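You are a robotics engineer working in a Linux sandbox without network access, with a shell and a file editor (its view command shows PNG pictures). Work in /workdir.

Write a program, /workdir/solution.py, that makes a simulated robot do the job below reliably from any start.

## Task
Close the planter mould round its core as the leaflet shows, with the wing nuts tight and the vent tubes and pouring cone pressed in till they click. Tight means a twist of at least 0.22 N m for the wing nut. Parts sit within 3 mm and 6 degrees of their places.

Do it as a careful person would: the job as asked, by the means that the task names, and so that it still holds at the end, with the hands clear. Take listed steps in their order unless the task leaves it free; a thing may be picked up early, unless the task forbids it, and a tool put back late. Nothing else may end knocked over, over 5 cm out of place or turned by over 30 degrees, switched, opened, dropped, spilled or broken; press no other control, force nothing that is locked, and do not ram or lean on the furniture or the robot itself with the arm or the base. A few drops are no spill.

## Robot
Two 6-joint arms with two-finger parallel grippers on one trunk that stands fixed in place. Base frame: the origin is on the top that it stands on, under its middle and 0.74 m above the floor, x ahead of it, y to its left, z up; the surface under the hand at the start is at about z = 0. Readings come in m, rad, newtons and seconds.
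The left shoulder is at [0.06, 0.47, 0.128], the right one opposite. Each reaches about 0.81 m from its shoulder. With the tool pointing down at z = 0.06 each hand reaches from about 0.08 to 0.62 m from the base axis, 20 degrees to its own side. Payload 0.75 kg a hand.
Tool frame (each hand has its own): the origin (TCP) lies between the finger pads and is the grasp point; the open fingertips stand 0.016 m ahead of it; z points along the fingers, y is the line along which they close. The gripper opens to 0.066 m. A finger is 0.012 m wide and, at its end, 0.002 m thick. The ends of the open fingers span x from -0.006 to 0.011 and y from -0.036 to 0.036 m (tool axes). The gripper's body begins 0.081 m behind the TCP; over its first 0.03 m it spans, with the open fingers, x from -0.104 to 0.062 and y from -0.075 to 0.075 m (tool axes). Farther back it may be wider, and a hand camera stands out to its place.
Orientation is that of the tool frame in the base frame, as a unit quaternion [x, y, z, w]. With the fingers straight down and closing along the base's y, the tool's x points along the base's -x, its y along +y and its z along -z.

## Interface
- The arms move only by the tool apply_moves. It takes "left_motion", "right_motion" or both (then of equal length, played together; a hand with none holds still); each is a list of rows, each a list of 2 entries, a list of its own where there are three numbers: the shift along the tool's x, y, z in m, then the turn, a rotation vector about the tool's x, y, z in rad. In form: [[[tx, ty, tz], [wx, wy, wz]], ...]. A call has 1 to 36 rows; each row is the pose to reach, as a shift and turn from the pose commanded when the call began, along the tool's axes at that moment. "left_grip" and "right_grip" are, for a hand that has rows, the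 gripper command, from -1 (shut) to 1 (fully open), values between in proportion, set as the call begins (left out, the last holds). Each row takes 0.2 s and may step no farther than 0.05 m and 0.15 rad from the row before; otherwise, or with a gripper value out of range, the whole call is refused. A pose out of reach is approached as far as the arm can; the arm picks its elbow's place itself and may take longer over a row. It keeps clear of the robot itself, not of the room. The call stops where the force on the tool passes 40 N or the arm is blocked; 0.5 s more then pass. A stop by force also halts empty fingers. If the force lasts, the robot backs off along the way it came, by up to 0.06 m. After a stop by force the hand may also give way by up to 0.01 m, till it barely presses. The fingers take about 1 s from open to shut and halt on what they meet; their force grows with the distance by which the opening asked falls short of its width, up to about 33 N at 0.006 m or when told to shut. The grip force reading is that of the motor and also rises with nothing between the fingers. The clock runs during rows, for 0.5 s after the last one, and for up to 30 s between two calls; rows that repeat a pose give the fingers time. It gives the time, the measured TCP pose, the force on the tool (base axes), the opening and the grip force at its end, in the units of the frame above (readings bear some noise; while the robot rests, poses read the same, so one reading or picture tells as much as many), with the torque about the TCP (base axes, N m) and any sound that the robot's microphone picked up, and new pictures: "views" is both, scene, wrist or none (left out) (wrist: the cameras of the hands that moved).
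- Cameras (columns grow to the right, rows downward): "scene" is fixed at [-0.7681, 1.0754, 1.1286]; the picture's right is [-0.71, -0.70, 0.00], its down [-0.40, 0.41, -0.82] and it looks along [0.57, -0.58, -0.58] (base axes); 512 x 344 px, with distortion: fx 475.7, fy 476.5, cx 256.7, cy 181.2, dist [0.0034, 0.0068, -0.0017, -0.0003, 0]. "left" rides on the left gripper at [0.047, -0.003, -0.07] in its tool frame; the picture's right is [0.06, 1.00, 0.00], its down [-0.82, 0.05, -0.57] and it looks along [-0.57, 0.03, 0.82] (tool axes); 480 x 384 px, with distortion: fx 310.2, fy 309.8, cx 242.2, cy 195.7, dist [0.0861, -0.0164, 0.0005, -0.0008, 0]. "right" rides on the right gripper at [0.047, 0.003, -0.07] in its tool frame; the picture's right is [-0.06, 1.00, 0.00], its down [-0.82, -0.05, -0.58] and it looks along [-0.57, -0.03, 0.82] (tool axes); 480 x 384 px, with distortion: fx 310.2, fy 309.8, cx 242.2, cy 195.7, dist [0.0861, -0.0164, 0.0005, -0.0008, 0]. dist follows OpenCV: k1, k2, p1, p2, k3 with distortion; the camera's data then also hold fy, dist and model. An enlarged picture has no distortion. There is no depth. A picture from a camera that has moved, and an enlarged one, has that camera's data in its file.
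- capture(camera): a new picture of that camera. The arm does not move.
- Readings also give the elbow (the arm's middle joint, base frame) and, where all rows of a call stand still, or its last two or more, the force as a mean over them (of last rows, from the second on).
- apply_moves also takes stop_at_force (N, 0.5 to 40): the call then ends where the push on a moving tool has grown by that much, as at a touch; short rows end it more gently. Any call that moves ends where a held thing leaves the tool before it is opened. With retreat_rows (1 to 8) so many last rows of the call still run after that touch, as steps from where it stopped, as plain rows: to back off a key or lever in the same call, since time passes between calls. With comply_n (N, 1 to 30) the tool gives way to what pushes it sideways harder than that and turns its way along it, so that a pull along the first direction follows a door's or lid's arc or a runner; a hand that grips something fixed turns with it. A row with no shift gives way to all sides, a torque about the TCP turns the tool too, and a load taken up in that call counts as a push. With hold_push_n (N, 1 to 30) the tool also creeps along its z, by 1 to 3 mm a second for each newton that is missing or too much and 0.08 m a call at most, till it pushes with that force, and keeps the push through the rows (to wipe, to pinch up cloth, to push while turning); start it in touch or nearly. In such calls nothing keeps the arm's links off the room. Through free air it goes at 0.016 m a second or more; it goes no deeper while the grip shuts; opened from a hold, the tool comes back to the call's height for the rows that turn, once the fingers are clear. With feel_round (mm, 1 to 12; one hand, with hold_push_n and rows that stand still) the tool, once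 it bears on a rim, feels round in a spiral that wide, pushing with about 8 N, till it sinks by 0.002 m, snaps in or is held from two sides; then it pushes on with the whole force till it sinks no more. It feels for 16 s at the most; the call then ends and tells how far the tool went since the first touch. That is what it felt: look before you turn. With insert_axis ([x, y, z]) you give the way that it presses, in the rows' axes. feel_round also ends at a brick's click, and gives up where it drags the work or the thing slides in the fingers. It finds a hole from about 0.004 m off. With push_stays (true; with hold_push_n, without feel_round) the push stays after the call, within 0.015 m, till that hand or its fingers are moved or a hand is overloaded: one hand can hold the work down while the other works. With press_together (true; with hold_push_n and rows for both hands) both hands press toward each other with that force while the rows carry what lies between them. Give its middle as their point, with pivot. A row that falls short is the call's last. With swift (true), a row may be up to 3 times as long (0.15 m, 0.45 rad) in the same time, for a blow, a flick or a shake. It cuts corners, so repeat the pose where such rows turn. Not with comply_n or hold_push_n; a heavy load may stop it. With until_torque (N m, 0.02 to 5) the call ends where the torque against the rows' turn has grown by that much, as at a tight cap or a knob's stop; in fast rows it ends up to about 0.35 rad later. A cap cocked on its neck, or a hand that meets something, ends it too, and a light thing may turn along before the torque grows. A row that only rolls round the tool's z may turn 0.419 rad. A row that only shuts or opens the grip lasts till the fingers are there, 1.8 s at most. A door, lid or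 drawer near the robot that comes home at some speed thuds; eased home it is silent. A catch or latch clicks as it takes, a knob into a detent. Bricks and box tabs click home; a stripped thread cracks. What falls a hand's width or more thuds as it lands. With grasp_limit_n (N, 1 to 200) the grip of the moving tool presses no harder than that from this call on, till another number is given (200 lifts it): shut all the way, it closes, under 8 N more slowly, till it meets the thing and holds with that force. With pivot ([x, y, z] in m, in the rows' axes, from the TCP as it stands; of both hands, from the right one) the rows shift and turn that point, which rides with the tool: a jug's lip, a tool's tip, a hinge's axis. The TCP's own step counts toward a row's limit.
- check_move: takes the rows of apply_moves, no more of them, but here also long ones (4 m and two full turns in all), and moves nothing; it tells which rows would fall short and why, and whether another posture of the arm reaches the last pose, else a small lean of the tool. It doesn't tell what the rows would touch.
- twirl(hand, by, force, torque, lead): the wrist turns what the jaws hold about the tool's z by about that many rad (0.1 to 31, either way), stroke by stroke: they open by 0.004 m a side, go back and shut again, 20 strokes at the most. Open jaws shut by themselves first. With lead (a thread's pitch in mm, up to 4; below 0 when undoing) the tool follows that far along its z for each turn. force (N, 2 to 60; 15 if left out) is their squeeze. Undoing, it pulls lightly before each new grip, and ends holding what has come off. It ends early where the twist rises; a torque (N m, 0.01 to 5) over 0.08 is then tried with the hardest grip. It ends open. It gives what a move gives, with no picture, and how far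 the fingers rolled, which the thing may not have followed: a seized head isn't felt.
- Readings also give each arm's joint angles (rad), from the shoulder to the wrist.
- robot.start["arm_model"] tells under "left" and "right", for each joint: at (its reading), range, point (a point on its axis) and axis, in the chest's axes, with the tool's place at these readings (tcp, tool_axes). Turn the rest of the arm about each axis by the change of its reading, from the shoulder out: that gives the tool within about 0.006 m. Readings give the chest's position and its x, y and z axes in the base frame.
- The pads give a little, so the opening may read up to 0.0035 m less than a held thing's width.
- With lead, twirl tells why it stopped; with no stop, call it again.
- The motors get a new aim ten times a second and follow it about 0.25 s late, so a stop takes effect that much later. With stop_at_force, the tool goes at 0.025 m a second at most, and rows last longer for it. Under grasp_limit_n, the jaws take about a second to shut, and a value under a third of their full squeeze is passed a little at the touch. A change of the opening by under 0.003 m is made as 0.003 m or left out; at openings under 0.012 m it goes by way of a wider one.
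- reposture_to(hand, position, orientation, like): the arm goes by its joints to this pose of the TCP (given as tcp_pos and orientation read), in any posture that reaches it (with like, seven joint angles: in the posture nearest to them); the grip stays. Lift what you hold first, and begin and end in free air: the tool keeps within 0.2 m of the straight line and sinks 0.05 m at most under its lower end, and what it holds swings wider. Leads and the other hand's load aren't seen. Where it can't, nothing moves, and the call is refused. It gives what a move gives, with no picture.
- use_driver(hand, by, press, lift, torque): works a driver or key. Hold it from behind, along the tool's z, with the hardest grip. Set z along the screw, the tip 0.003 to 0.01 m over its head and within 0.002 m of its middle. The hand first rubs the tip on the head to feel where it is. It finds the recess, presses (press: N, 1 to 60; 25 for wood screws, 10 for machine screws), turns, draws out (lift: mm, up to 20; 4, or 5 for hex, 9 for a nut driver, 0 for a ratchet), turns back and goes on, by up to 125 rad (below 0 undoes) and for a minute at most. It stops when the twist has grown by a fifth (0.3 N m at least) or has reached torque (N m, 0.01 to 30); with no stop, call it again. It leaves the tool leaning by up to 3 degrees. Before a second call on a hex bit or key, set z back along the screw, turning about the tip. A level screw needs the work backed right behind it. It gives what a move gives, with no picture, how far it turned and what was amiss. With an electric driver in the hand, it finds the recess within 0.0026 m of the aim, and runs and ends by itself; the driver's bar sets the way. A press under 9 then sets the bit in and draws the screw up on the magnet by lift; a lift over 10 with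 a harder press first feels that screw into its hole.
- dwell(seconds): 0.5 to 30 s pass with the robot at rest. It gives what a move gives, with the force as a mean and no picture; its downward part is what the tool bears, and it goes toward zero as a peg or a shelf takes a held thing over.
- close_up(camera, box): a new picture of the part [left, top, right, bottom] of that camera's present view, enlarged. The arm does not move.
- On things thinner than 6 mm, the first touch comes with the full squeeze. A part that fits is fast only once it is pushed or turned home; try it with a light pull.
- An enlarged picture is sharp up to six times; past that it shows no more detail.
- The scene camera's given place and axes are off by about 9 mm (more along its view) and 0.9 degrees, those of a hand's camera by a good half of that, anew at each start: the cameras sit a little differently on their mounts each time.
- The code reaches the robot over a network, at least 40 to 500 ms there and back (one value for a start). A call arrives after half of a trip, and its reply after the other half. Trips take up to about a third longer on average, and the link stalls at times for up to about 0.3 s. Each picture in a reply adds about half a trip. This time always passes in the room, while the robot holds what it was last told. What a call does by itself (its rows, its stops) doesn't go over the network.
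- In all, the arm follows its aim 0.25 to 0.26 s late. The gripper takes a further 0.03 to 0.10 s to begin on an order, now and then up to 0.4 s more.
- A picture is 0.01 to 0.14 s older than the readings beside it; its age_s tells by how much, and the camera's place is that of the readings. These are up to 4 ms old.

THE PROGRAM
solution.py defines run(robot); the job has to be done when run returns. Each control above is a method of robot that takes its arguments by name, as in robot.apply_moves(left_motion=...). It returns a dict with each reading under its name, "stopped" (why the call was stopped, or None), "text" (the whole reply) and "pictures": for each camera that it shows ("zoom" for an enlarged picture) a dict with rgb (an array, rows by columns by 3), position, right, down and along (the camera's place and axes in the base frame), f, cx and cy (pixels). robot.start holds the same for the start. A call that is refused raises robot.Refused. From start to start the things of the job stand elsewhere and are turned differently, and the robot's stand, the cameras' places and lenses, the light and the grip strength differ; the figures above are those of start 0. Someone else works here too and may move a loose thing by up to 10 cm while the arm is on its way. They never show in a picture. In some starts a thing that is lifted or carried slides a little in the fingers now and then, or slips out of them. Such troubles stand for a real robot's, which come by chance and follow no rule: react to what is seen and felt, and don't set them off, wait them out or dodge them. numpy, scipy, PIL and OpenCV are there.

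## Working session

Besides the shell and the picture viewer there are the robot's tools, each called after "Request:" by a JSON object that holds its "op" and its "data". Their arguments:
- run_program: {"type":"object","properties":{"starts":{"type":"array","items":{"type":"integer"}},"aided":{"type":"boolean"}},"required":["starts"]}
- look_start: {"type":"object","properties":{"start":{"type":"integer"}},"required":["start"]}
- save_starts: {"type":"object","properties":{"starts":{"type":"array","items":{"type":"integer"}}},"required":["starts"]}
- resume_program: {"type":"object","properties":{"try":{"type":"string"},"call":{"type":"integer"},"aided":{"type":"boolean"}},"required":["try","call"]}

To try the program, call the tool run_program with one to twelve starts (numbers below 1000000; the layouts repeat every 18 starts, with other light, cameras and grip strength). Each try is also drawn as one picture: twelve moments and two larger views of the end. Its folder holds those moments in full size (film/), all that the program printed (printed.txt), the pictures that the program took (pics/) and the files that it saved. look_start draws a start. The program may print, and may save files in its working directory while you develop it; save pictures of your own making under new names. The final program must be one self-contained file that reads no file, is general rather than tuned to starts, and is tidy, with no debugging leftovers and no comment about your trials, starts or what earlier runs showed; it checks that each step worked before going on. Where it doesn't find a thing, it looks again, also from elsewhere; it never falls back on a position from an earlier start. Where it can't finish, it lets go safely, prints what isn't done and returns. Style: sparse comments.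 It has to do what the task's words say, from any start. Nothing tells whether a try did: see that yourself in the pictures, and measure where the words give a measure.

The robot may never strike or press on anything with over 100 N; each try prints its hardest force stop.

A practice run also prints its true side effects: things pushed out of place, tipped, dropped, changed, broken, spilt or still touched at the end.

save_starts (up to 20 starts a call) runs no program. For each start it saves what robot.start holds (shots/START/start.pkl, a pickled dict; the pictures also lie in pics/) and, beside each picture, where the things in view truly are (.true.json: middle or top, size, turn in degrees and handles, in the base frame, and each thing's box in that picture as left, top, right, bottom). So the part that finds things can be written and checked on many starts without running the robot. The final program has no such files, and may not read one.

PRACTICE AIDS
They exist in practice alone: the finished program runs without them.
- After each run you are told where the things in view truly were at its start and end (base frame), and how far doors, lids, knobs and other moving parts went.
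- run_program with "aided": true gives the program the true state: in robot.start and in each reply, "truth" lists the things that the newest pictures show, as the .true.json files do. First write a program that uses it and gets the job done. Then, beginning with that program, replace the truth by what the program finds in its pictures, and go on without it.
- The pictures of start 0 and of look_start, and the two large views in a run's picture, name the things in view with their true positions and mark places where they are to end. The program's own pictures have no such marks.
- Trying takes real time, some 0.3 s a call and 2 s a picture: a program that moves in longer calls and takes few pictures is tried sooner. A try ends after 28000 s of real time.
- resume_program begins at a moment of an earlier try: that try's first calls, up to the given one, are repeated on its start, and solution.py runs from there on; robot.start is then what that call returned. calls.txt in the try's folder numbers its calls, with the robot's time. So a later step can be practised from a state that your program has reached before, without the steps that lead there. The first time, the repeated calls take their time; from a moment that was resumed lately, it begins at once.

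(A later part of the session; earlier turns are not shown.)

```bash
cd /workdir && cat src/h_hands.py src/g_find.py src/i_start.py
```

```text
# ---------------------------------------------------------------- moving about and looking

class Thing:
    """seat: its place in the plate's frame once it has been put there; done: checked, and made fast if need be."""

    def __init__(self, kind, pose):
        self.kind, self.pose, self.seat, self.done = kind, pose, None, False
        self.failed, self.strokes = [], 0

    def centre(self):
        return apply(self.pose, self.kind.centre)

    def points(self):
        return apply(self.pose, self.kind.points)


CAMERA_DOWN = turn(z=-QUARTER_TURN) @ turn(x=np.pi)


class Hands:
    """Both arms and what is known of the things on the table."""

    def __init__(self, robot):
        self.robot, self.sounds = robot, []
        self.arms = [Arm(robot, side, self.sounds) for side in ("left", "right")]
        self.things, self.fixtures, self.leaflet = [], [], []
        self.plate, self.mould_lost, self.last_seen, self.missed = None, False, {}, []
        self.chance = np.random.default_rng(0)

    def meshes(self, without=()):
        held = [arm.held for arm in self.arms]
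        return [(t.kind.mesh, t.pose) for t in self.things if t not in without and t not in held]

    def map(self, without=(), extra=()):
        return Map(self.meshes(without) + STAND + BEYOND + self.fixtures + list(extra))

    def outline(self, arm, opening=None):
        load = arm.held and apply(arm.hold, arm.held.kind.points)
        return hand_points(max(arm.gap, opening or 0), load)

    def check_hold(self, arm):
        if arm.held and arm.gap < arm.grip.least - 0.0005:
            thing, arm.held = arm.held, None
            thing.pose = arm.tool @ arm.hold
            self.miss(thing)

    def miss(self, thing):
        self.things.remove(thing)
        self.last_seen[thing.kind] = thing.centre() * [1, 1, 0]
        self.missed.append(thing)
        raise Trouble("a %s went missing" % thing.kind.name)

    def park(self, arm):
        q = np.array([np.sign(arm.shoulder[1]) * 0.25, -0.5, 1.9, 0, 1.5, 0])
        if abs(arm.q - q).max() > 0.2:
            self.go(arm, q)

    def go(self, arm, q, opening=None):
        for _ in range(3):
            arm.sync()
            path, gap = route(arm, q, self.map(), self.outline(arm, opening))
            self.note("go", arm.side, q, gap, len(path))
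            if gap < 0:
                raise Trouble("no clear way for the %s arm" % arm.side)
            arrived = arm.follow(path, opening=opening)
            self.check_hold(arm)
            if arrived and abs(arm.q - q).max() < 0.12:
                return
            if arm.reply["stopped"]:
                break
        raise Trouble("the %s arm was stopped on its way" % arm.side)

    def travel(self, arm, T, opening=None):
        for other in self.arms:
            if other is not arm:
                self.park(other)
        self.go(arm, arm.ik(T), opening)

    def straight(self, arm, T, step=0.02, **args):
        arm.follow(line(arm, arm.tool, T), step=step, **args)
        self.check_hold(arm)

    def shoot(self, arm, points=None, margin=0.006):
        """A picture, enlarged to the given points."""
        pic = self.robot.start["pictures"][arm.side]
        size = np.array(pic["rgb"].shape[1::-1])
        middle, half = size / 2, size / 2
        if points is not None:
            P = apply(inv(arm.tool @ arm.mount), points)
            z = np.maximum(P[:, 2:], 0.03)
            uv = P[:, :2] / z * pic["f"] * 1.02 + [pic["cx"], pic["cy"]]
            grow = margin * pic["f"] / z
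            lo, hi = np.clip((uv - grow).min(0), 0, size), np.clip((uv + grow).max(0), 0, size)
            half = size / 2 * np.clip(((hi - lo) / size).max(), 0.2, 1)
            middle = np.clip((lo + hi) / 2, half, size - half)
        window = [int(round(v)) for v in np.r_[middle - half, middle + half]]
        return Shot(arm, arm.call("close_up", camera=arm.side, box=window)["pictures"]["zoom"])

    def gaze(self, arm, point, distance, yaw, pitch=0.0, roll=0.0):
        """Tool pose from which the camera looks at a point; yaw counts from the line from the shoulder."""
        bearing = heading(point - arm.shoulder) + yaw
        camera = frame(point) @ turn(z=bearing) @ turn(y=-pitch) @ turn(x=roll) @ shift(z=distance)
        return camera @ turn(z=np.pi) @ CAMERA_DOWN @ inv(arm.mount)

    def usable(self, arm, poses, obstacles, margin=0.02):
        """The postures for those of the poses that are within reach and clear."""
        q = arm.ik(np.array(poses))
        q = q[arm.ease(q) > 0.03]
        return q[obstacles.clearance(arm, q, self.outline(arm)) > margin] if len(q) else q

    def tour(self, arm, postures):
        """Goes to each of the postures that can be reached, the nearest first."""
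        postures = list(postures)
        while postures:
            q = postures.pop(np.argmin([duration([arm.q, q]) for q in postures]))
            try:
                self.travel(arm, arm.fk(q), OPEN)
            except Trouble:
                continue
            yield

    def go_and_see(self, point):
        """Brings a camera near a point from a new side; returns its arm."""
        obstacles, options = self.map(), []
        for arm in self.arms:
            poses = [self.gaze(arm, point, distance, yaw * DEG, pitch * DEG)
                     for yaw in range(0, 360, 30) for pitch in (15, 35) for distance in (0.18, 0.25)]
            for q in self.usable(arm, poses, obstacles):
                now, then = (apply(T, arm.mount[:3, 3]) - point for T in (arm.tool, arm.fk(q)))
                options.append((duration([arm.q, q]) + 10 * norm(then) + 5 * (angle(now, then) < 0.5), arm, q))
        if not options:
            raise Trouble("there is no way to have a closer look")
        _, arm, q = min(options, key=lambda o: o[0])
        self.travel(arm, arm.fk(q), OPEN)
        return arm

    def survey(self, places, distance, count, earlier=()):
        """Pictures that, with earlier ones, show the places on the table as often as can be."""
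        def shows(camera):
            P = apply(inv(camera), places)
            u, v = abs(P[:, 0] / P[:, 2]), P[:, 1] / P[:, 2]
            return ((u < 0.68) & (abs(v) < 0.53) & ((v < -0.28) | (u < 0.35 + 0.3 * v))) / norm(P, axis=1)

        obstacles, options = self.map(), []
        for arm in self.arms:
            poses = [self.gaze(arm, p, distance, yaw * DEG, lean * DEG) for p in places[::len(places) // 50 + 1]
                     for yaw in range(0, 360, 45) for lean in (0, 15, 35)]
            options += [(arm, q) for q in self.usable(arm, poses, obstacles)]
        worth = np.array([shows(arm.fk(q) @ arm.mount) for arm, q in options])
        want = 0.2 ** sum((shows(shot.camera()) > 0 for shot in earlier), np.zeros(len(places)))
        chosen, shots = [], []
        for _ in range(count if options else 0):
            k = np.argmax(worth @ want)
            chosen.append(options[k])
            want *= 1 - 0.8 * (worth[k] > 0)
        for arm in self.arms:
            shots += [self.shoot(arm) for _ in self.tour(arm, [q for a, q in chosen if a is arm])]
        return shots

    def varied_views(self, arm, point, count):
        poses = [self.gaze(arm, point, 0.28, yaw * DEG, pitch * DEG, roll * DEG)
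                 for yaw in range(-165, 180, 30) for pitch in (0, 20, 40) for roll in (-20, 0, 20)]
        q = self.usable(arm, poses, self.map())
        chosen = [q[norm(q - arm.q, axis=1).argmin()]]
        while len(chosen) < count:
            chosen.append(q[norm((q[:, None] - chosen) * [2, 2, 2, 1, 1.5, 0.5], axis=2).min(1).argmax()])
        return chosen

    def around(self, thing, arm=None):
        """What may hide a thing."""
        near = [t for t in self.things if norm(t.centre() - thing.centre()) > 0.25]
        out = self.meshes(near + [thing])
        if arm is not None and arm.held not in (None, thing):
            out.append((arm.held.kind.mesh, arm.tool @ arm.hold))
        return out

    def note(self, *what):
        pass
# ---------------------------------------------------------------- finding things

ENOUGH = 0.45       # share of a thing's edges that a picture has to bear out


def clues(shot):
    """For each colour class, how much each pixel speaks for it; grey things show by their contrast."""
    view = shot.view
    size = max(5, int(5 * MM * view.f / shot.camera()[2, 3]) | 1)
    out = likeness(view.rgb)
    out[WHITE] *= ramp(view.rgb.min(2), 0.45, 0.62)
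    contrast = cv2.morphologyEx(np.sqrt(view.rgb.mean(2)), cv2.MORPH_GRADIENT, np.ones((size, size)))
    coloured = cv2.dilate(out[[ORANGE, GREEN, BLUE]].max(0), np.ones((size + 2, size + 2)))
    out[STEEL] = ramp(contrast, 0.04, 0.14) * (1 - coloured)
    return out


def silhouette(shot, placed, floor=0.0):
    """Where the fingers are in a picture, and what stands higher than a floor."""
    mask = np.zeros(shot.view.size[::-1], np.uint8)
    C = inv(shot.camera())
    stage = Stage(shot.fingers() + [(m, C @ T) for m, T in placed] + [(FINGERS[0], shift(z=-1))])
    high = apply(shot.camera(), np.dstack([stage.xy, np.ones_like(stage.w)]) / stage.w[..., None])[..., 2].max(1)
    uv = shot.view.c + shot.view.f * stage.xy[high > floor + 0.004]
    for corners in np.round(np.clip(uv, -9000, 9000)).astype(np.int32):
        cv2.fillConvexPoly(mask, corners, 1)
    return cv2.dilate(mask, np.ones((7, 7), np.uint8))


def seeing(shots, point, within=1.05):
    """The shots that show a point, the nearest to their middle first."""
    off = [abs((shot.pixels(point) / shot.view.size - [0.5, 0.45]) * 2).max() for shot in shots]
    return [shots[k] for k in np.argsort(off) if off[k] < within]


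class Search:
    """Looks for things in several pictures at once: every place on the table is tried against the colours seen
    along the rays through it, and the best places are checked by fitting the thing's edges."""

    CELL = 0.003

    def __init__(self, shots, lo=(-0.04, -0.6), hi=(0.69, 0.6), floor=0.0):
        self.shots, self.clues, self.floor = shots, [clues(shot) for shot in shots], floor
        self.chance = np.random.default_rng(0)
        self.ground = np.mgrid[lo[0] - 0.06:hi[0] + 0.06:self.CELL, lo[1] - 0.06:hi[1] + 0.06:self.CELL]
        self.ground = self.ground.transpose(1, 2, 0)
        self.within = ((self.ground > lo) & (self.ground < hi)).all(2) & (norm(self.ground, axis=2) > 0.1)

    def level(self, z):
        return np.dstack([self.ground, np.full(self.within.shape, self.floor + z)])

    def layer(self, maps, z):
        total, P = 0, self.level(z)
        for shot, picture in zip(self.shots, maps):
            uv = np.clip(shot.pixels(P), -9, 9000).astype(np.float32)
            total = total + cv2.remap(picture, uv, None, cv2.INTER_LINEAR)
        return total[..., 0] / np.maximum(total[..., 1], 1)

    def votes(self, kind, rest, maps):
        """Yaws and, for each, how well the thing would explain the colours at every place."""
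        P = apply(rest, kind.marks)
        levels = np.linspace(P[:, 2].max(), P[:, 2].min(), min(5, int(np.ptp(P[:, 2]) / 0.012) + 1), endpoint=False)
        if np.ptp(P[:, 2]) < 0.025:
            slices = [(self.layer(maps, np.percentile(P[:, 2], 75)), P)]
        else:
            slices = [(self.layer(maps, z), P[abs(P[:, 2] - z) < 0.0065]) for z in levels]
        yaws = np.arange(0, 360 / (kind.order or 360) if abs(rest[2, 2]) > 0.99 else 360, 15) * DEG
        if kind is LEAFLET:
            yaws = np.arange(-12, 13, 6) * DEG
        half = int(norm(P[:, :2], axis=1).max() / self.CELL) + 6
        scores = np.zeros((len(yaws),) + self.within.shape, np.float32)
        for score, yaw in zip(scores, yaws):
            for layer, points in slices:
                inside = np.zeros((2 * half + 1,) * 2, np.float32)
                i, j = np.round(apply(turn(z=yaw), points)[:, :2] / self.CELL).astype(int).T + half
                inside[i, j] = 1
                halo = cv2.dilate(inside, np.ones((9, 9))) - cv2.dilate(inside, np.ones((5, 5)))
                score += cv2.filter2D(layer, -1, inside / inside.sum() - 0.7 * halo / halo.sum()) / len(slices)
        return yaws, scores

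    def best_views(self, kind, pose, free):
        """The shots that show most of a thing, the best first."""
        P, worth = apply(pose, kind.points[::len(kind.points) // 40 + 1]), []
        for shot, mask in zip(self.shots, free):
            uv = shot.pixels(P)
            u, v = uv[shot.view.inside(uv, 3)].astype(int).T
            worth.append((mask[v, u].sum() / len(P)) ** 2 * shot.view.f / norm(P[0] - shot.camera()[:3, 3]))
        return [self.shots[k] for k in np.argsort(worth)[::-1] if worth[k] > 0.4 * max(worth)]

    @staticmethod
    def fit(kind, guess, shot, known, error, count):
        centre = apply(guess, kind.centre)
        near = [(m, T) for m, T in known if norm(apply(T, m.V.mean(0)) - centre) < 0.2]
        axes = flat(*centre[:2], heading(guess[:, 2]), centre[2])
        sway = (0.3, 0.3) if abs(guess[2, 2]) > 0.9 else (8, 2)
        return Fit(kind.mesh, guess, [shot], axes, (8, 8, 1, *sway, 15), error, near, count)

    def check(self, kind, guesses, views, known):
        """The guess that fits best, each picture for itself since they agree only to some millimetres."""
        error, options = 0.002 + 0.03 * max(kind.size), []
        rough = sorted((self.fit(kind, g, views[0], known, error, 50) for g in guesses), key=lambda f: -f.support)
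        for first in rough:
            if len(options) < 3 and all(kind.differ(first.pose, o.pose) > 0.003 for o in options):
                fits = [self.fit(kind, first.pose, shot, known, error, 120) for shot in views[:3]]
                best = max(fits, key=lambda f: f.support * f.seen ** 0.3)
                best.support = (2 * best.support + np.mean([f.support for f in fits])) / 3
                options.append(best)
        return max(options, key=lambda f: f.support)

    def variants(self, kind, pose, rests):
        """Other ways in which a thing might lie at about the same place."""
        centre, scatter = apply(pose, kind.centre)[:2], self.chance.normal
        lying = [(rest, heading(pose[:, 2]) - heading(rest[:, 2])) for rest in rests if abs(rest[2, 2]) < 0.9]
        return [flat(*scatter(centre, 0.003), along + scatter(yaw, 8) * DEG, self.floor) @ rest
                for rest, along in lying for yaw in (-45, -20, 0, 0, 20, 45, 90, 160, 200, 270)]

    def find(self, kind, count, known, tries=3, fallen=False):
        """Fits for up to `count` things besides the known ones, and the failed candidates, the best first."""
        holders = [(m, T) for m, T in known if kind in (CLIP, TUBE) and (m.C == WOOD).all() and not self.floor]
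        solid = [(m, T) for m, T in known if not holders or (m.C != WOOD).any()]
        free = [np.float32(1 - silhouette(shot, solid, self.floor)) for shot in self.shots]
        maps = [np.dstack([clue[kind.clue].max(0) * mask, mask]) for clue, mask in zip(self.clues, free)]
        rests = kind.rests + (kind.fallen if fallen else [])
        ballots = [self.votes(kind, rest, maps) for rest in rests]
        sockets = Map(holders + STAND).gaps(self.level(0)) < 0
        for rest, (_, scores) in zip(rests, ballots):
            scores *= sockets == (apply(rest, kind.mesh.V)[:, 2].min() > MM)
        heights, found = Map(solid + STAND), []
        vacant = self.within & (heights.gaps(self.level(0.004)) > (0 if self.floor else 0.003))
        if self.floor:
            vacant &= heights.gaps(self.level(-0.004)) <= 0
        best = np.max([scores.max(0) for _, scores in ballots], 0)
        for _ in range(count + tries):
            vote, peak = (best * vacant).max(), self.ground.reshape(-1, 2)[(best * vacant).argmax()]
            good = [f for f in found if f.support > ENOUGH]
            if vote < 0.1 or len(good) >= count and vote < 0.7 * min(f.vote for f in good[:count]):
                break
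            near = vacant & (norm(self.ground - peak, axis=2) < 0.006 + 0.2 * max(kind.size))
            vacant &= norm(self.ground - peak, axis=2) > 0.004 + 0.5 * np.sort(kind.size)[1]
            guesses = [(s[near].max(), flat(*self.ground[near][s[near].argmax()], yaw, self.floor) @ rest)
                       for rest, (yaws, scores) in zip(rests, ballots) for yaw, s in zip(yaws, scores)]
            guesses = sorted(guesses, key=lambda o: -o[0])[:max(24, 12 * len(rests))]
            guesses = [g for v, g in guesses if v > 0.8 * vote - 0.05]
            views = self.best_views(kind, guesses[0], free)
            if not views:
                continue
            others = known + [(kind.mesh, f.pose) for f in good]
            fit = self.check(kind, guesses, views, others)
            for _ in range(3):
                if fallen and 0.35 < fit.support < 0.65:
                    fit = self.check(kind, self.variants(kind, fit.pose, rests) + [fit.pose], views, others)
            fit.vote, fit.centre = vote, apply(fit.pose, kind.centre)
            if self.floor and heights.gaps(np.r_[fit.centre[:2], self.floor - 0.004]) > 0:
                continue
            twins = [f for f in found if norm(f.centre - fit.centre) < 0.004 + 0.6 * min(kind.size)]
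            if all(fit.support > f.support for f in twins):
                found = sorted([f for f in found if f not in twins] + [fit], key=lambda f: -f.support)
            if fit.support > ENOUGH:
                vacant &= Map([(kind.mesh, fit.pose)]).gaps(self.level(0)) > 0.003
        return found
# ---------------------------------------------------------------- getting to know the table

def places(lo, hi):
    grid = np.mgrid[lo[0]:hi[0]:0.03, lo[1]:hi[1]:0.03].reshape(2, -1).T
    grid = np.c_[grid, np.full(len(grid), 0.03)]
    return grid[Map(STAND).gaps(grid) > 0]


TABLE = (0.0, -0.58), (0.66, 0.63)
LID_TOP = 0.116
FLOORS = 0, 0.019, LID_TOP      # the table, the plate or a block, the lid


def cover(height):
    """What the arms keep above until they know what stands on the table."""
    return [(prism(box(500, 800), 0, height, ANY), shift(0.3))]


class Bench(Hands):
    def calibrate_fingers(self, cal, arm):
        poses = [self.gaze(arm, np.array([0.3, arm.shoulder[1] / 2, 0]), 0.42, yaw * DEG, 15 * DEG)
                 for yaw in range(0, 360, 30)]
        q = self.usable(arm, poses, self.map())
        self.travel(arm, arm.fk(min(q, key=lambda p: duration([arm.q, p]))), OPEN)
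        arm.gain = table_gain(self.robot.capture(camera=arm.side)["pictures"][arm.side]["rgb"])
        shots = [self.shoot(arm)]
        for opening in (0.04, 0.018):
            arm.set_fingers(opening)
            shots.append(self.shoot(arm))
        cal.add_fingers(shots, (8 * MM, 3 * MM, 1 * MM, 0.4 * MM))
        return shots

    def landmark(self, thing, shot, guess, error):
        spread = np.array([1, 1, 1, 0.25, 0.25, 0.25]) * error / MM
        return Fit(thing.kind.mesh, guess, [shot], frame(thing.centre()), spread, error, self.around(thing))

    def calibrate_on_plate(self, cal, shot):
        plate, centre = self.plate, self.plate.pose[:2, 3]
        guesses = [plate.pose]
        if sum(s.arm is shot.arm for s, t in cal.sightings if t) < 3:
            found = Search([shot], centre - 0.15, centre + 0.15).find(PLATE, 1, [], 0)
            guesses += [PLATE.nearest(f.pose, plate.pose) for f in found]
        fit = max((self.landmark(plate, shot, guess, 12 * MM) for guess in guesses), key=lambda f: f.quality)
        fit = self.landmark(plate, shot, fit.pose, 6 * MM)
        self.note("cal", shot, fit, cal)
        if fit.quality > 0.6:
            cal.add(shot, plate, fit)
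            cal.solve()

    def calibrate_on_all(self, cal, shots, error):
        for thing in self.things:
            for shot in seeing(shots, thing.centre(), 0.9):
                fit = self.landmark(thing, shot, thing.pose, error)
                cal.sightings.pop((shot, thing), None)
                if fit.quality > 0.6 and fit.seen > 60:
                    cal.add(shot, thing, fit)
        cal.solve()
        self.note("calibrated", cal)

    def first_sight(self, kind, shots):
        """The thing's pose in the first picture that shows it well; the cameras do not agree yet."""
        for shot in shots:
            for fit in Search([shot]).find(kind, 1, [], 0):
                self.note("first", kind, fit)
                if fit.quality > 0.6:
                    return fit.pose
        raise Trouble("the %s was not found" % kind.name)

    def place_leaflet(self, guess, shots):
        """The leaflet's stand is only to be kept clear of, by a wider margin where it was seen poorly."""
        shots = [s for s in shots if s.view.inside(s.pixels(apply(guess, LEAFLET.points[::50]))).mean() > 0.1]
        fit = shots and Fit(LEAFLET.mesh, guess, shots, frame(guess[:3, 3]), (15, 15, 1, 0.2, 0.5, 3), 15 * MM)
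        pose, margin = (fit.pose, 0.011) if fit and fit.support > 0.5 and fit.seen > 250 else (guess, 0.02)
        self.note("leaflet", margin, U(pose), fit and (round(fit.support, 2), fit.seen))
        self.leaflet = [(LEAFLET.mesh, shift(x, y) @ pose) for x in (-margin, 0) for y in (-margin, margin)]

    def missing(self, kind):
        return kind.count - sum(t.kind is kind for t in self.things)

    def add_found(self, kind, searches, enough=ENOUGH, fallen=False):
        """Adds what the best of the searches finds; where a thing was sought in vain, it takes more evidence."""
        count, known = self.missing(kind), self.meshes() + STAND + self.leaflet
        results = [search.find(kind, count, known, 4, fallen) for search in searches if count]
        for fit in sum(results, []):
            fit.support -= 0.06 * sum(t.kind is kind and norm(t.centre() - fit.centre) < 0.015 for t in self.missed)
        fits = max(results, key=lambda fits: max([f.support for f in fits], default=0), default=[])
        fits.sort(key=lambda f: -f.support)
        self.note("found", kind, fits)
        self.things += [Thing(kind, kind.settled(fit.pose, fit.pose)) for fit in fits[:count] if fit.support > enough]

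    def take_stock(self, kinds, shots, fallen=False):
        """Finds all things of these kinds, and takes more pictures for as long as some are missing."""
        for attempt in range(3):
            if attempt:
                shots += self.survey(places(*TABLE), 0.38, 4, shots)
            search = Search(shots)
            for kind in kinds:
                if kind is CLIP:
                    self.clips_in_sockets(shots)
                self.add_found(kind, [search], ENOUGH - 0.05 * attempt, fallen or attempt > 0)
            if not any(self.missing(kind) for kind in kinds):
                break

    def clips_in_sockets(self, shots):
        for holder in [t for t in self.things if t.kind is CLIP_BLOCK]:
            sockets = apply(holder.pose, np.outer([-78, -26, 26, 78], EX) * MM)[:, :2]
            search = Search(shots, sockets.min(0) - 0.01, sockets.max(0) + 0.01)
            search.within &= norm(search.ground[:, :, None] - sockets, axis=3).min(2) < 0.009
            self.add_found(CLIP, [search], 0.3)

    def look_for(self, kind):
        """Looks where a thing was last seen, also on top of other things, and then all over the table."""
        if kind in self.last_seen:
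            centre = self.last_seen.pop(kind)[:2]
            shots = self.survey(places(centre - 0.13, centre + 0.13), 0.32, 3)
            self.add_found(kind, [Search(shots, centre - 0.2, centre + 0.2, floor) for floor in FLOORS], 0.52, True)
        if self.missing(kind):
            shots = self.survey(places(*TABLE), 0.42, 10)
            self.add_found(kind, [Search(shots, floor=floor) for floor in FLOORS], 0.5, True)
        if self.missing(kind):
            self.take_stock([kind], shots, True)

    def get_ready(self):
        cal = Calibration(self.arms)
        self.fixtures = cover(130)
        for arm in self.arms:
            self.park(arm)
        scene = Shot(None, self.robot.capture(camera="scene")["pictures"]["scene"])
        self.fixtures = cover(260)
        hands = [shot for arm in self.arms[::-1] for shot in self.calibrate_fingers(cal, arm)]
        shots = self.survey(places(*TABLE), 0.42, 10)
        plate, leaflet = (self.first_sight(kind, [scene] + shots) for kind in (PLATE, LEAFLET))
        self.plate = Thing(PLATE, plate)
        self.things = [self.plate]
        self.fixtures = cover(130) + [(LEAFLET.mesh, shift(-0.02, y) @ leaflet) for y in (-0.02, 0.02)]
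        close = []
        for arm in self.arms[::-1]:
            for _ in self.tour(arm, self.varied_views(arm, apply(self.plate.pose, [0, 0, 0.04]), 5)):
                close.append(self.shoot(arm, self.plate.points(), 0.015))
                self.calibrate_on_plate(cal, close[-1])
        cal.add_fingers(hands, [0.6 * MM])
        self.calibrate_on_all(cal, shots + close, 6 * MM)
        self.place_leaflet(frame(self.plate.pose[:3, 3] - plate[:3, 3]) @ leaflet, shots + close)
        self.take_stock([LID, QUARTER, CORE], shots)
        for error in (8 * MM, 4 * MM):
            self.calibrate_on_all(cal, shots + close, error)
        self.take_stock([VENT_BLOCK, CLIP_BLOCK, CLIP, TUBE, CONE, NUT], shots)
        self.fixtures = self.leaflet
        self.note("stock", shots)
```

```bash
cd /workdir && cat src/c_parts.py src/f_plan.py
```

```text
# ---------------------------------------------------------------- the parts (sizes in mm)

QUARTER_TURN = np.pi / 2
DOWN = turn(y=np.pi)
TIP = 0.016


def plate_mesh():
    slab = lathe([(148.5, 0), (148.5, 17), (147.1, 18), (0, 18)], STEEL, 4, [0.2, 0, 0.3, 0])
    disc = lathe([(54.15, 18), (52.35, 23.5), (0, 23.5)], ORANGE, 48)
    pin = lathe([(5.5, 23.5), (5.5, 37), (3.9, 41), (0, 41)], STEEL, 16)
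    post = prism([(7.47 * np.cos(a), 7.47 * np.sin(a)) for a in np.arange(6) * np.pi / 3], 18, 108.1, STEEL)
    post += lathe([(3.87, 108.1), (3.87, 122), (1.8, 126.4), (0, 126.4)], STEEL, 12)
    peg = lathe([(3.85, 18), (3.85, 26), (1.9, 30), (0, 30)], STEEL, 12)
    corner = post.moved(shift(94 * MM)) + peg.moved(shift(72 * MM))
    return (slab + corner.round_z(4)).moved(turn(z=np.pi / 4)) + disc + pin


def quarter_mesh():
    a = np.linspace(-0.784, 0.784, 13)
    wall = [(62 * np.cos(t), 62 * np.sin(t)) for t in a] + [(55 * np.cos(t), 55 * np.sin(t)) for t in a[::-1]]
    mesh = prism(wall, 0, 89.8, [YELLOW] * 12 + [LINER] * 14, ORANGE, ([1] * 14 + [0.1] * 11 + [1]) * 2)
    mesh.V[:13, :2] *= 61 / 62
    flange = [(61.7, 0.1), (83.8, 0.1), (83.8, 6.5), (78.3, 6.5), (78.3, 4.3), (61.7, 4.3)]
    mesh += prism(flange, 0, 89.3, [ORANGE] + [YELLOW] * 5, YELLOW).moved(turn(z=-np.pi / 4))
    mesh += prism([(x, -y) for x, y in flange[::-1]], 0, 89.3, YELLOW).moved(turn(z=np.pi / 4))
    mesh += prism(mirrored([(83, 3.7), (81.2, 7.9), (77, 9.7), (60.5, 11.8)]), 0, 5, YELLOW)
    return mesh + lathe([(4.5, 5.05), (4.2, 5.05), (0, 5.05)], [YELLOW, HOLE], 16, [0, 1, 0]).moved(shift(72 * MM))


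def clip_mesh():
    half = [(8.3, 7.6), (8.07, 8.75), (7.42, 9.72), (6.45, 10.37), (5.3, 10.6), (-8.23, 10.6),
            (-8.23, 5.4), (-5.25, 5.4), (-5.25, 7.75), (2.1, 7.75)]
    return prism(mirrored(half), 0, 84, BLACK)


def lid_mesh():
    z = 7.95
    corner = lathe([(4.9, z), (4.6, z), (0, z)], [YELLOW, HOLE], 16, [0, 1, 0]).moved(shift(66.47 * MM, 66.47 * MM))
    vent = lathe([(7.8, z), (5.4, z), (4, z), (0, z)], [BLUE, YELLOW, HOLE], 16).moved(shift(43 * MM))
    boss = lathe([(16, 7.9), (16, 30), (8.4, 30), (8.4, 7.9)], WHITE, 32, [1, 1, 1, 0])
    return prism(box(78, 78), 0, 7.9, YELLOW) + (corner + vent).round_z(4) + boss


def nut_mesh():
    hub = lathe([(4.2, 11), (4.2, 0), (9.2, 0), (7, 11), (4.2, 11)], STEEL, 20)
    wing = prism([(8.3, 2.2), (11.8, 2.8), (19.8, 11), (19.8, 19.6), (19.1, 21.3), (17.6, 22.7), (14.9, 22.9),
                  (12.2, 22.2), (6.3, 11.2)], -1.7, 1.7, STEEL)
    return hub + wing.moved(turn(x=QUARTER_TURN)).round_z(2)


FINGER_RINGS = ((-73, -30, 27, 8, 30), (-50, -30, 27, 6.5, 27), (-30, -19.15, 16.35, 4.61, 22.7),
                (16, -2.5, 7.5, -0.09, 1.55))


def finger_mesh(side):
    V = [(x, side * y, z) for z, a, b, c, d in FINGER_RINGS for x, y in ((b, c), (b, d), (a, d), (a, c))]
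    F = prism(box(1, 1), 0, 1, BLACK).F
    F = np.concatenate([F[:8], F[:8] + 4, F[:8] + 8, F[9::2] + 8])
    mesh = solid(V, F[:, ::side], BLACK, 1.0)
    mesh.W[mesh.E[:, 1] < 12] = 0
    return mesh


FINGERS = finger_mesh(1), finger_mesh(-1)


def fingers(gap):
    mesh = FINGERS[0].moved(shift(y=gap / 2)) + FINGERS[1].moved(shift(y=-gap / 2))
    mesh.crease[:] = False
    return mesh


def block(x0, x1, y, z0, z1):
    return prism([(x1, -y), (x1, y), (x0, y), (x0, -y)], z0, z1, BLACK)


BODY = (block(-41, 34, 79, -104, -78) + block(-29, 21, 79, -80, -69) + block(-45, 35, 35, -230, -104)
        + block(-111, -45, 29, -137, -88) + block(30, 66, 24, -94, -67))
UPRIGHT, ON_ITS_SIDE = np.eye(4), turn(x=QUARTER_TURN)


class Grip:
    """A way to hold a part: the tool's pose in the part's frame.

    The fingers close level along `yaw`; a positive `lean` brings the camera over the part. Angles in degrees.
    `cost` says how poorly the camera then sees the part go in; `rest` is how the part lies meanwhile;
    `give` is how far the opening may read under the width.
    """

    def __init__(self, point, yaw, lean, width, room, beyond, cost, rest=UPRIGHT, give=4.5):
        self.point = np.array([2.5, 0, 16 - beyond]) * MM
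        self.pose = (frame(np.array(point) * MM) @ inv(rest) @ turn(z=(yaw - 90) * DEG) @ DOWN @ turn(y=lean * DEG)
                     @ frame(-self.point))
        self.width, self.least, self.cost = width * MM, (width - give) * MM, cost
        self.opening = min(OPEN, (width + 2 * room) * MM)
        corners = np.r_[FINGERS[0].V + [0, self.opening / 2, 0], FINGERS[1].V - [0, self.opening / 2, 0], BODY.V]
        self.tips, self.bulk = corners[corners[:, 2] > 0], corners[corners[:, 2] < 0]

    def dip(self, T):
        """How far the open fingertips would reach into the table."""
        return np.maximum(0, 0.5 * MM - placed(T, self.tips)[..., 2].min(-1))


def pinches(point, yaws, leans, width, room, beyond, **more):
    return [Grip(point, yaw, lean, width, room, beyond, cost, **more) for yaw in yaws for lean, cost in leans.items()]


def quarter_grips():
    """By the top of the wall; and, when it has fallen over, across a corner, by a flange or by the foot."""
    def at(r, a, z):
        return r * np.cos(a * DEG), r * np.sin(a * DEG), z

    costs = {(0, 0): 0, (0, 15): 0.2, (15, 0): 0.5, (15, 15): 0.3, (15, 28): 1.2, (28, 15): 1.5, (28, 28): 2,
             (-15, 0): 1.5, (-15, -10): 2.5, (-30, 0): 8}
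    grips = [Grip(at(58.5, a, 77), a + flip, lean, 7, 5, 4, cost)
             for (lean, aside), cost in costs.items() for a, flip in ((-aside, 0), (aside, 180))]
    for side in (1, -1):
        for lean in (55, 65, 75, 90, 110, 130, -55, -65, -75, -90, -110, -130):
            turned, z = np.sign(lean) * 90, 55 if abs(lean) < 90 else 42
            grips.append(Grip(at(69.4, 45 * side, z), 135 * side + turned, lean, 28.8, 5, 5, np.inf))
            grips.append(Grip(at(81, 42.7 * side, z), 45 * side + turned, lean, 6.5, 4, 8, np.inf))
    return grips + pinches((73, 0, 2.5), (0, 180), RELAY_ONLY, 5, 6, 5, rest=ON_ITS_FLANGES, give=3.5)


class Kind:
    """order: how many turns about z look the same (0: all); clue: what marks it in a picture;
    laid: how it can lie besides upright; fallen: how else it may end up; stands: how it is put down, at what cost."""

    def __init__(self, name, mesh, order, count, clue, grips=(), laid=(), fallen=(), stands=((0, UPRIGHT),)):
        self.name, self.mesh, self.order, self.count, self.clue = name, mesh, order, count, clue
        self.grips, self.points = list(grips), surface(mesh, 0.007)
        self.marks = surface(mesh, 0.003, range(11) if STEEL in clue else clue)
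        self.centre = (mesh.V.min(0) + mesh.V.max(0)) / 2
        self.size = np.ptp(mesh.V, axis=0)
        self.rests, self.fallen = [self.resting(T) for T in (UPRIGHT, *laid)], [self.resting(T) for T in fallen]
        self.stands = [(cost, self.resting(T)) for cost, T in stands]
        self.flips = [UPRIGHT]

    def resting(self, T):
        return shift(*-apply(T, self.centre)[:2], -apply(T, self.mesh.V)[:, 2].min()) @ T

    def turned(self, pose, by):
        """The pose that looks the same and is turned about its own axis by about that much."""
        step = 2 * np.pi / (self.order or 1000)
        return pose @ turn(z=step * np.round(by / step))

    def nearest(self, pose, like):
        """Of the poses that look the same, the one that is nearest to another."""
        pose = max((pose @ flip for flip in self.flips), key=lambda T: T[:3, 2] @ like[:3, 2])
        return self.turned(pose, heading((inv(pose) @ like)[:, 0]))

    def differ(self, a, b):
        """How far the thing's points lie apart at two poses, at most."""
        P = self.points[::10]
        return norm(apply(inv(a) @ self.nearest(b, a), P) - P, axis=1).max()

    def settled(self, pose, like):
        """A fitted pose, put exactly at the rest that it is close to."""
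        pose = self.nearest(pose, like)
        if abs(pose[2, 2]) < 0.9:
            pose = self.turned(pose, wrap(heading(pose[2]) - QUARTER_TURN))
        up = max(((pose @ flip)[:3, :3] @ rest[2, :3] for rest in self.rests + self.fallen for flip in self.flips),
                 key=lambda v: v[2])
        return about(pose, apply(pose, self.centre), swing(up, EZ)) if angle(up, EZ) < 6 * DEG else pose


ROUND = range(0, 360, 20)
MILD = {0: 0, 15: 0.2, 30: 0.8, -15: 1, -30: 3}
SIDEWAYS = {90: 0.3, 75: 0, 60: 0, 50: 0.3, 40: 1, -40: 8, -50: 8, -60: 8, -75: 8, -90: 8}
STEEP = {45: 1.5, 60: 2, -45: 5, -60: 6}
ASKEW = -30, 0, 30, 150, 180, 210
RELAY_ONLY = dict.fromkeys(range(-45, 46, 15), np.inf)
FROM_BELOW = dict.fromkeys((105, 120, -105, -120), np.inf)
ON_ITS_WINGS, ON_ITS_RIM, TOPPLING = turn(x=121 * DEG), turn(x=65.7 * DEG), turn(x=105 * DEG)
ON_ITS_BACK, ON_ITS_FLANGES = turn(y=102.4 * DEG), turn(y=-QUARTER_TURN)

PLATE = Kind("plate", plate_mesh(), 4, 1, [ORANGE])
CORE = Kind("core", lathe([(0, 0), (28.4, 0), (26, 66), (23.5, 69), (0, 69)], GREEN, 32), 0, 1, [GREEN],
            pinches((0, 0, 54), ROUND, MILD, 53, 7, 4) + pinches((0, 0, 54), (0, 180), STEEP, 53, 7, 5)
            + pinches((0, 0, 42), (0, 180), RELAY_ONLY, 54, 6, 5, rest=ON_ITS_SIDE),
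            fallen=[turn(x=92 * DEG)], stands=[(0, UPRIGHT), (3, turn(x=92 * DEG))])
QUARTER = Kind("quarter", quarter_mesh(), 1, 4, [ORANGE, YELLOW], quarter_grips(),
               fallen=[ON_ITS_BACK, ON_ITS_FLANGES], stands=[(0, UPRIGHT), (5, ON_ITS_BACK), (5, ON_ITS_FLANGES)])
CLIP = Kind("clip", clip_mesh(), 1, 4, [BLACK],
            pinches((0, 0, 73), (90, 270), {0: 0, 15: 0, 30: 0.5, 45: 1, 60: 2, -15: 3, -30: 8, -45: 8}, 21.2, 5, 4)
            + pinches((0, 0, 73), (0, 180), {0: 1, 15: 1, 30: 1.5, 45: 2, 60: 3, -45: 8}, 16.5, 5, 4)
            + pinches((0, 0, 42), (90, 270), dict.fromkeys((90, -90), np.inf), 21.2, 5, 4)
            + pinches((0, 0, 42), (0, 180), dict.fromkeys((90, -90), np.inf), 16.5, 5, 4),
            fallen=[turn(y=QUARTER_TURN), turn(y=-QUARTER_TURN), ON_ITS_SIDE],
            stands=[(1, UPRIGHT)] + [(0, turn(*v)) for v in np.array([EX, -EX, EY, -EY]) * QUARTER_TURN])
LID = Kind("lid", lid_mesh(), 4, 1, [YELLOW], pinches((0, 0, 18), ROUND, MILD, 32, 8, 4))
NUT = Kind("wing nut", nut_mesh(), 2, 4, [STEEL],
           pinches((0, 0, 15), (0, 180), {**SIDEWAYS, **MILD, **FROM_BELOW}, 39.6, 6, 5)
           + pinches((0, 0, 6), (70, 90, 110, 250, 270, 290), RELAY_ONLY, 16, 6, 3, rest=ON_ITS_SIDE, give=7),
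           [ON_ITS_SIDE], [ON_ITS_WINGS] + [ON_ITS_SIDE @ turn(z=roll * DEG) for roll in (-22, 22)],
           [(0, UPRIGHT), (3.5, ON_ITS_WINGS)])
TUBE = Kind("vent tube", lathe([(3, 10), (3, 0), (3.01, 0), (3.75, 1.5), (3.75, 7.07), (6.35, 7.07), (6.35, 49),
                                (4, 49), (4, 30)], BLUE, 20, [0, 0.3, 1, 1, 1, 1, 1, 0.3, 0]), 0, 4, [BLUE],
            pinches((0, 0, 36), (0, 180), SIDEWAYS, 12.7, 7, 3.5) + pinches((0, 0, 40), ROUND, MILD, 12.7, 7, 3.5)
            + sum((pinches((0, 0, z), ASKEW, RELAY_ONLY, 12.7, 8, 3.5, rest=ON_ITS_SIDE) for z in (17, 39)), [])
            + sum((pinches((x, 0, 24.5), (90, 270), RELAY_ONLY, 49, 6, 2, rest=ON_ITS_SIDE) for x in (-4, 0, 4)), []),
            [ON_ITS_SIDE], stands=[(0, ON_ITS_SIDE)])
CONE = Kind("pouring cone", lathe([(0, 0), (7, 0), (8.26, 2), (8.26, 15.4), (14.05, 15.4), (14.05, 19.5), (26, 41.2),
                                   (26, 55.2), (24.3, 55.2), (24.3, 41.2), (5, 19.5)], [WHITE] * 7 + [STEEL] * 3, 32,
                                  [0, 1, 1, 1, 1, 1, 1, 1, 0.5, 0, 0]), 0, 1, [STEEL],
            pinches((0, 0, 46), ROUND, MILD, 52, 7, 3, give=10)
            + pinches((0, 0, 48), (0, 180), {**STEEP, **FROM_BELOW}, 52, 7, 4, give=10)
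            + pinches((0, 0, 9), (0, 180), dict.fromkeys((120, 135, 150, -120, -135, -150), np.inf), 16.5, 6, 1),
            [ON_ITS_RIM], [DOWN], [(0, UPRIGHT), (1, ON_ITS_RIM), (6, TOPPLING)])
CLIP.flips.append(shift(z=0.084) @ turn(x=np.pi))
VENT_BLOCK = Kind("vent block", prism(box(140, 30), 0, 22, WOOD), 2, 1, [WOOD])
CLIP_BLOCK = Kind("clip block", prism(box(110, 22.5), 0, 18, WOOD), 2, 1, [WOOD])
CLIP.rests.append(shift(z=0.005))
TUBE.rests.append(shift(z=0.009))
CONE.marks = CONE.marks[CONE.marks[:, 2] > 0.052]
LEAFLET = Kind("leaflet", prism([(1.5, 0), (1.5, 297)] + [(-1.5, h) for h in range(297, -1, -11)], -210, 210, WHITE)
               .moved(turn(y=30 * DEG) @ turn(x=QUARTER_TURN)), 1, 1, [WHITE])

FOOT = (lathe([(111, 0), (111, 20), (0, 20)], BLACK, 8).moved(turn(z=np.pi / 8))
        + lathe([(75, 20), (75, 130), (0, 130)], BLACK, 12)
        + prism(box(70, 75), 0, 75, BLACK).moved(shift(-0.12)))
MAST = sum((prism(box(27, 27), 0, 150 + 50 * k, BLACK).moved(shift(-0.015 * k)) for k in range(12)),
           lathe([(56, 0), (56, 47), (44, 47), (44, 100), (0, 100)], BLACK, 12))
STAND = [(MAST, shift()), (FOOT, shift(0.06, 0.47)), (FOOT, shift(0.06, -0.47))]
BEYOND = [(prism(box(600, 100), 0, z, ANY), shift(0.3, y)) for y, z in ((0.75, 80), (0.83, 380), (-0.88, 380))]
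# ---------------------------------------------------------------- clearance and routes

FINGER_POINTS, BODY_POINTS = surface(FINGERS[0], 0.008), surface(BODY, 0.015)


def hand_points(opening, load=None):
    """The hand and what it holds, in the tool's frame."""
    one = FINGER_POINTS + [0, opening / 2, 0]
    return np.concatenate([one, one * [1, -1, 1], BODY_POINTS] + ([] if load is None else [load]))


class Map:
    """Heights of what stands on the table, grown by several margins."""

    CELL, CORNER, SHAPE = 0.002, np.array([-0.3, -0.9]), (600, 900)
    MARGINS = np.float32([0, 2, 4, 6, 8, 12, 18, 26]) * np.float32(MM)

    def __init__(self, meshes):
        tri = np.concatenate([apply(T, m.V)[m.F[m.N @ T[2, :3] > 0.02]] for m, T in meshes])
        tri = tri[np.argsort(tri[:, :, 2].max(1))]
        cells = np.round(16 * (tri[:, :, 1::-1] - self.CORNER[::-1]) / self.CELL).astype(np.int32)
        height = np.full(self.SHAPE, -1, np.float32)
        for corners, z in zip(cells, tri[:, :, 2].max(1).tolist()):
            cv2.fillConvexPoly(height, corners, z, cv2.LINE_8, 4)
        layers = []
        for margin in self.MARGINS:
            r = int(round(margin / self.CELL))
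            layers.append(cv2.dilate(height, (np.hypot(*np.mgrid[-r:r + 1, -r:r + 1]) < r + 0.45).astype(np.uint8)))
        self.layers = np.stack(layers, -1)

    def gaps(self, P):
        """Each point's distance from the things on the table; below 0 inside them."""
        cell = np.clip(np.round((P[..., :2] - self.CORNER) / self.CELL).astype(int), 0, np.array(self.SHAPE) - 1)
        above = P[..., 2:].astype(np.float32) - self.layers[cell[..., 0], cell[..., 1]]
        return np.minimum(above, self.MARGINS).max(-1)

    def clearance(self, arm, q, points, table=0.0):
        """For each posture in q. `table` is added to the height over the table top."""
        out = []
        for chunk in np.array_split(q, len(q) // 60 + 1):
            elbow, wrist, T = arm.chain(chunk)
            P = placed(T, points)
            forearm = wrist[:, None] + np.linspace(0, 1, 12)[:, None] * (elbow - wrist)[:, None] - 0.04 * EZ
            gap = np.minimum(self.gaps(P).min(1), self.gaps(forearm).min(1))
            out.append(np.minimum(gap, P[..., 2].min(1) + table))
        return np.concatenate(out)


def line(arm, start, end, step=0.015):
    """Postures along a straight line between two poses of the tool, without the first."""
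    move = untwist(inv(start) @ end)
    n = int(max(norm(move[:3]) / step, norm(move[3:]) / 0.1)) + 1
    return arm.ik(np.array([start @ twist(move * k / n) for k in range(1, n + 1)]))


def duration(path):
    return sum(abs((b - a) * [1.5, 1.5, 1.5, 1, 1, 1]).max() for a, b in zip(path, path[1:]))


def route(arm, goal, obstacles, points):
    """Postures that lead to a goal, rising at both ends and between them as far as needed, and their clearance."""
    def raised(q, heights):
        out = [arm.ik(shift(z=h) @ arm.fk(q)) for h in heights]
        return [(0, q)] + [(h, p) for h, p in zip(heights, out) if arm.ease(p) > min(0, arm.ease(q)) - 0.005
                           and abs(p - q).max() < 1.5]

    def upright(q, h):
        return list(line(arm, arm.fk(q), shift(z=h) @ arm.fk(q), 0.04)) if h else []

    start, chance, options = arm.q, np.random.default_rng(0), []
    ends = [raised(q, (0.03, 0.06, 0.1, 0.15, 0.22)) for q in (start, goal)]
    ample = min([0.02] + [obstacles.clearance(arm, np.array([q for _, q in end]), points).max() - MM for end in ends])
    for up, a in ends[0]:
        for down, b in ends[1]:
            half = (a + b) / 2
            detours = half - [0, 0.2, 0, 0, 0, 0] + chance.normal(size=(240 // len(ends[0]) // len(ends[1]), 6)) * 0.35
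            for middle in [m for _, m in raised(half, (0.07, 0.15, 0.25))] + [half - [0, 0.4, 0, 0, 0, 0], *detours]:
                options.append((duration([start, a, middle, b, goal]), up, down, [a, middle, b]))
    best = None
    for _, up, down, via in sorted(options, key=lambda o: o[0]):
        q = np.concatenate([np.linspace(a, b, int(duration([a, b]) / 0.06) + 2) for a, b in zip(via, via[1:])])
        floor = min(0, arm.ease(via[0]), arm.ease(via[2])) - 0.1
        within = arm.ease(q).min() > floor and arm.slack(via[1]) > 0.04
        gap = obstacles.clearance(arm, q[::4], points).min() if within else -1
        if best is None or gap > best[0] + MM:
            gap = min(gap, obstacles.clearance(arm, q, points).min())
            if best is None or gap > best[0] + MM:
                best = gap, upright(start, up) + via[1:2] + upright(goal, down)[::-1] + [goal]
            if gap > ample:
                break
    return best[1], best[0]


BACK = shift(z=-0.055)
RELAY = 3           # the cost of putting a part down on its way


def cheapest(options, surcharge):
    """Of (cost, ...) tuples, the one that is cheapest with its surcharge; None if none is finite."""
    best = None
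    for option in sorted((o for o in options if o[0] < np.inf), key=lambda o: o[0])[:400]:
        if best and option[0] >= best[0]:
            break
        cost = option[0] + surcharge(*option[1:])
        if cost < (best[0] if best else np.inf):
            best = (cost,) + option[1:]
    return best


class Planner:
    """Chooses the arm, the grip and the end pose for bringing a part from one place to another."""

    def __init__(self, arms, kind, obstacles, shelf=()):
        self.arms, self.kind, self.obstacles, self.shelf = arms, kind, obstacles, list(shelf)

    @staticmethod
    def strain(arm, tools):
        ease = np.min([arm.ease(arm.ik(T)) for T in tools], 0)
        return np.where(ease > 0.02, 6 * np.maximum(0, 0.3 - ease), np.inf)

    def room(self, arm, grip, pose):
        """A cost for how near the open hand comes to other things, and to the arm's foot, which the robot shuns."""
        T, hand = pose @ grip.pose, hand_points(grip.opening)
        gap = self.obstacles.clearance(arm, arm.ik(np.array([T, T @ BACK])), hand, table=0.02).min()
        P = apply(T, hand)
        at_foot = np.minimum(0.128 - norm(P[:, :2] - arm.shoulder[:2], axis=1), 0.088 - P[:, 2]).max()
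        return max(0, 9 - gap / MM) ** 2 / 10 + 350 * max(0, at_foot) if gap > 0.0005 else np.inf

    def at_rest(self, arm, grip, poses):
        """The cost of taking the part, or of putting it down, at each of the poses."""
        T = poses @ grip.pose
        dip, low = grip.dip(T), (T[:, 2, :3] @ grip.bulk.T).min(1) + T[:, 2, 3]
        ok = (low > 0.004) & (dip < 0.004) & (T[:, 2, 2] < 0.1)
        cost = 2 * (1 + T[:, 2, 2]) + 2 * abs(T[:, 2, 1]) + 400 * dip + 200 * np.maximum(0, 0.012 - low)
        cost[~ok], T = np.inf, T[ok]
        if ok.any():
            cost[ok] += self.strain(arm, [T, T @ BACK, shift(z=0.06) @ T])
        return cost

    def take(self, arm, grip, pose):
        cost = self.at_rest(arm, grip, pose[None])[0]
        return cost + self.room(arm, grip, pose) if cost < np.inf else cost

    def takes(self, pose, failed=()):
        options = [(self.take(arm, grip, pose) + 2 * failed.count(grip), arm, grip)
                   for arm in self.arms for grip in self.kind.grips]
        return sorted((o for o in options if o[0] < np.inf), key=lambda o: o[0])

    def end(self, arm, grip, goals, rise, near=None):
        """The cheapest of the goals for this grip, to be come at from `rise` above."""
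        T = goals @ grip.pose
        costs = grip.cost + self.strain(arm, [T, shift(z=rise / 2) @ T, shift(z=rise) @ T, T @ BACK])
        if near is not None:
            costs = costs + 0.1 * abs(arm.ik(T) - near).max(1)
        return cheapest(zip(costs, goals), lambda goal: self.room(arm, grip, goal))

    def direct(self, takes, pose, goals, rise):
        ends = {}

        def surcharge(arm, grip):
            ends[arm, grip] = self.end(arm, grip, goals, rise, arm.ik(pose @ grip.pose))
            return ends[arm, grip][0] - grip.cost if ends[arm, grip] else np.inf

        best = cheapest([(c + grip.cost, arm, grip) for c, arm, grip in takes], surcharge)
        return best and best + (ends[best[1:]][1],)

    def spots(self, stands):
        """Poses at which the part could be put down, and a cost for each."""
        grid = np.mgrid[0.12:0.53:0.035, -0.42:0.45:0.035].reshape(2, -1).T
        grid = grid[self.obstacles.gaps(np.c_[grid, np.zeros(len(grid))]) > 0.025]
        ground = np.array([flat(x, y, yaw * DEG) for x, y in grid for yaw in range(0, 360, 30)])
        poses = np.concatenate([ground @ rest for _, rest in stands])
        gap = self.obstacles.gaps(placed(poses, self.kind.points[::len(self.kind.points) // 30]) * [1, 1, 0]).min(1)
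        costs = np.repeat([cost for cost, _ in stands], len(ground)) + 100 * (0.026 - gap)
        return np.array(list(poses[gap > 0.01]) + self.shelf), np.r_[costs[gap > 0.01], [0.5] * len(self.shelf)]

    def relay(self, takes, goals, rise):
        """A spot from which the part can be taken in a better way, if need be after one more such stop."""
        spots, stop = self.spots(self.kind.stands)
        if not (takes and len(spots)):
            return None
        stop += 0.5 * norm(spots[:, :2, 3] - goals[0, :2, 3], axis=1)
        hands = [(arm, grip) for arm in self.arms for grip in self.kind.grips]
        at = np.array([self.at_rest(*hand, spots) for hand in hands])
        ends = [row.min() + hand[1].cost < np.inf and self.end(*hand, goals, rise) for hand, row in zip(hands, at)]
        ends = np.array([end[0] if end else np.inf for end in ends])
        onward = np.minimum(ends, RELAY + (at + stop + (at + ends[:, None]).min(0)).min(1))
        first = np.array([c + 2 * (grip.cost == np.inf) + at[hands.index((arm, grip))] for c, arm, grip in takes])
        second = at + onward[:, None]
        options = [(first[i, k] + stop[k] + second[j, k], takes[i][1:], hands[j], spots[k])
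                   for k, (i, j) in enumerate(zip(first.argmin(0), second.argmin(0)))]
        best = cheapest(options, lambda a, b, spot: self.room(*a, spot) + self.room(*b, spot))
        return best and (best[0] + RELAY, *best[1], best[3])
```

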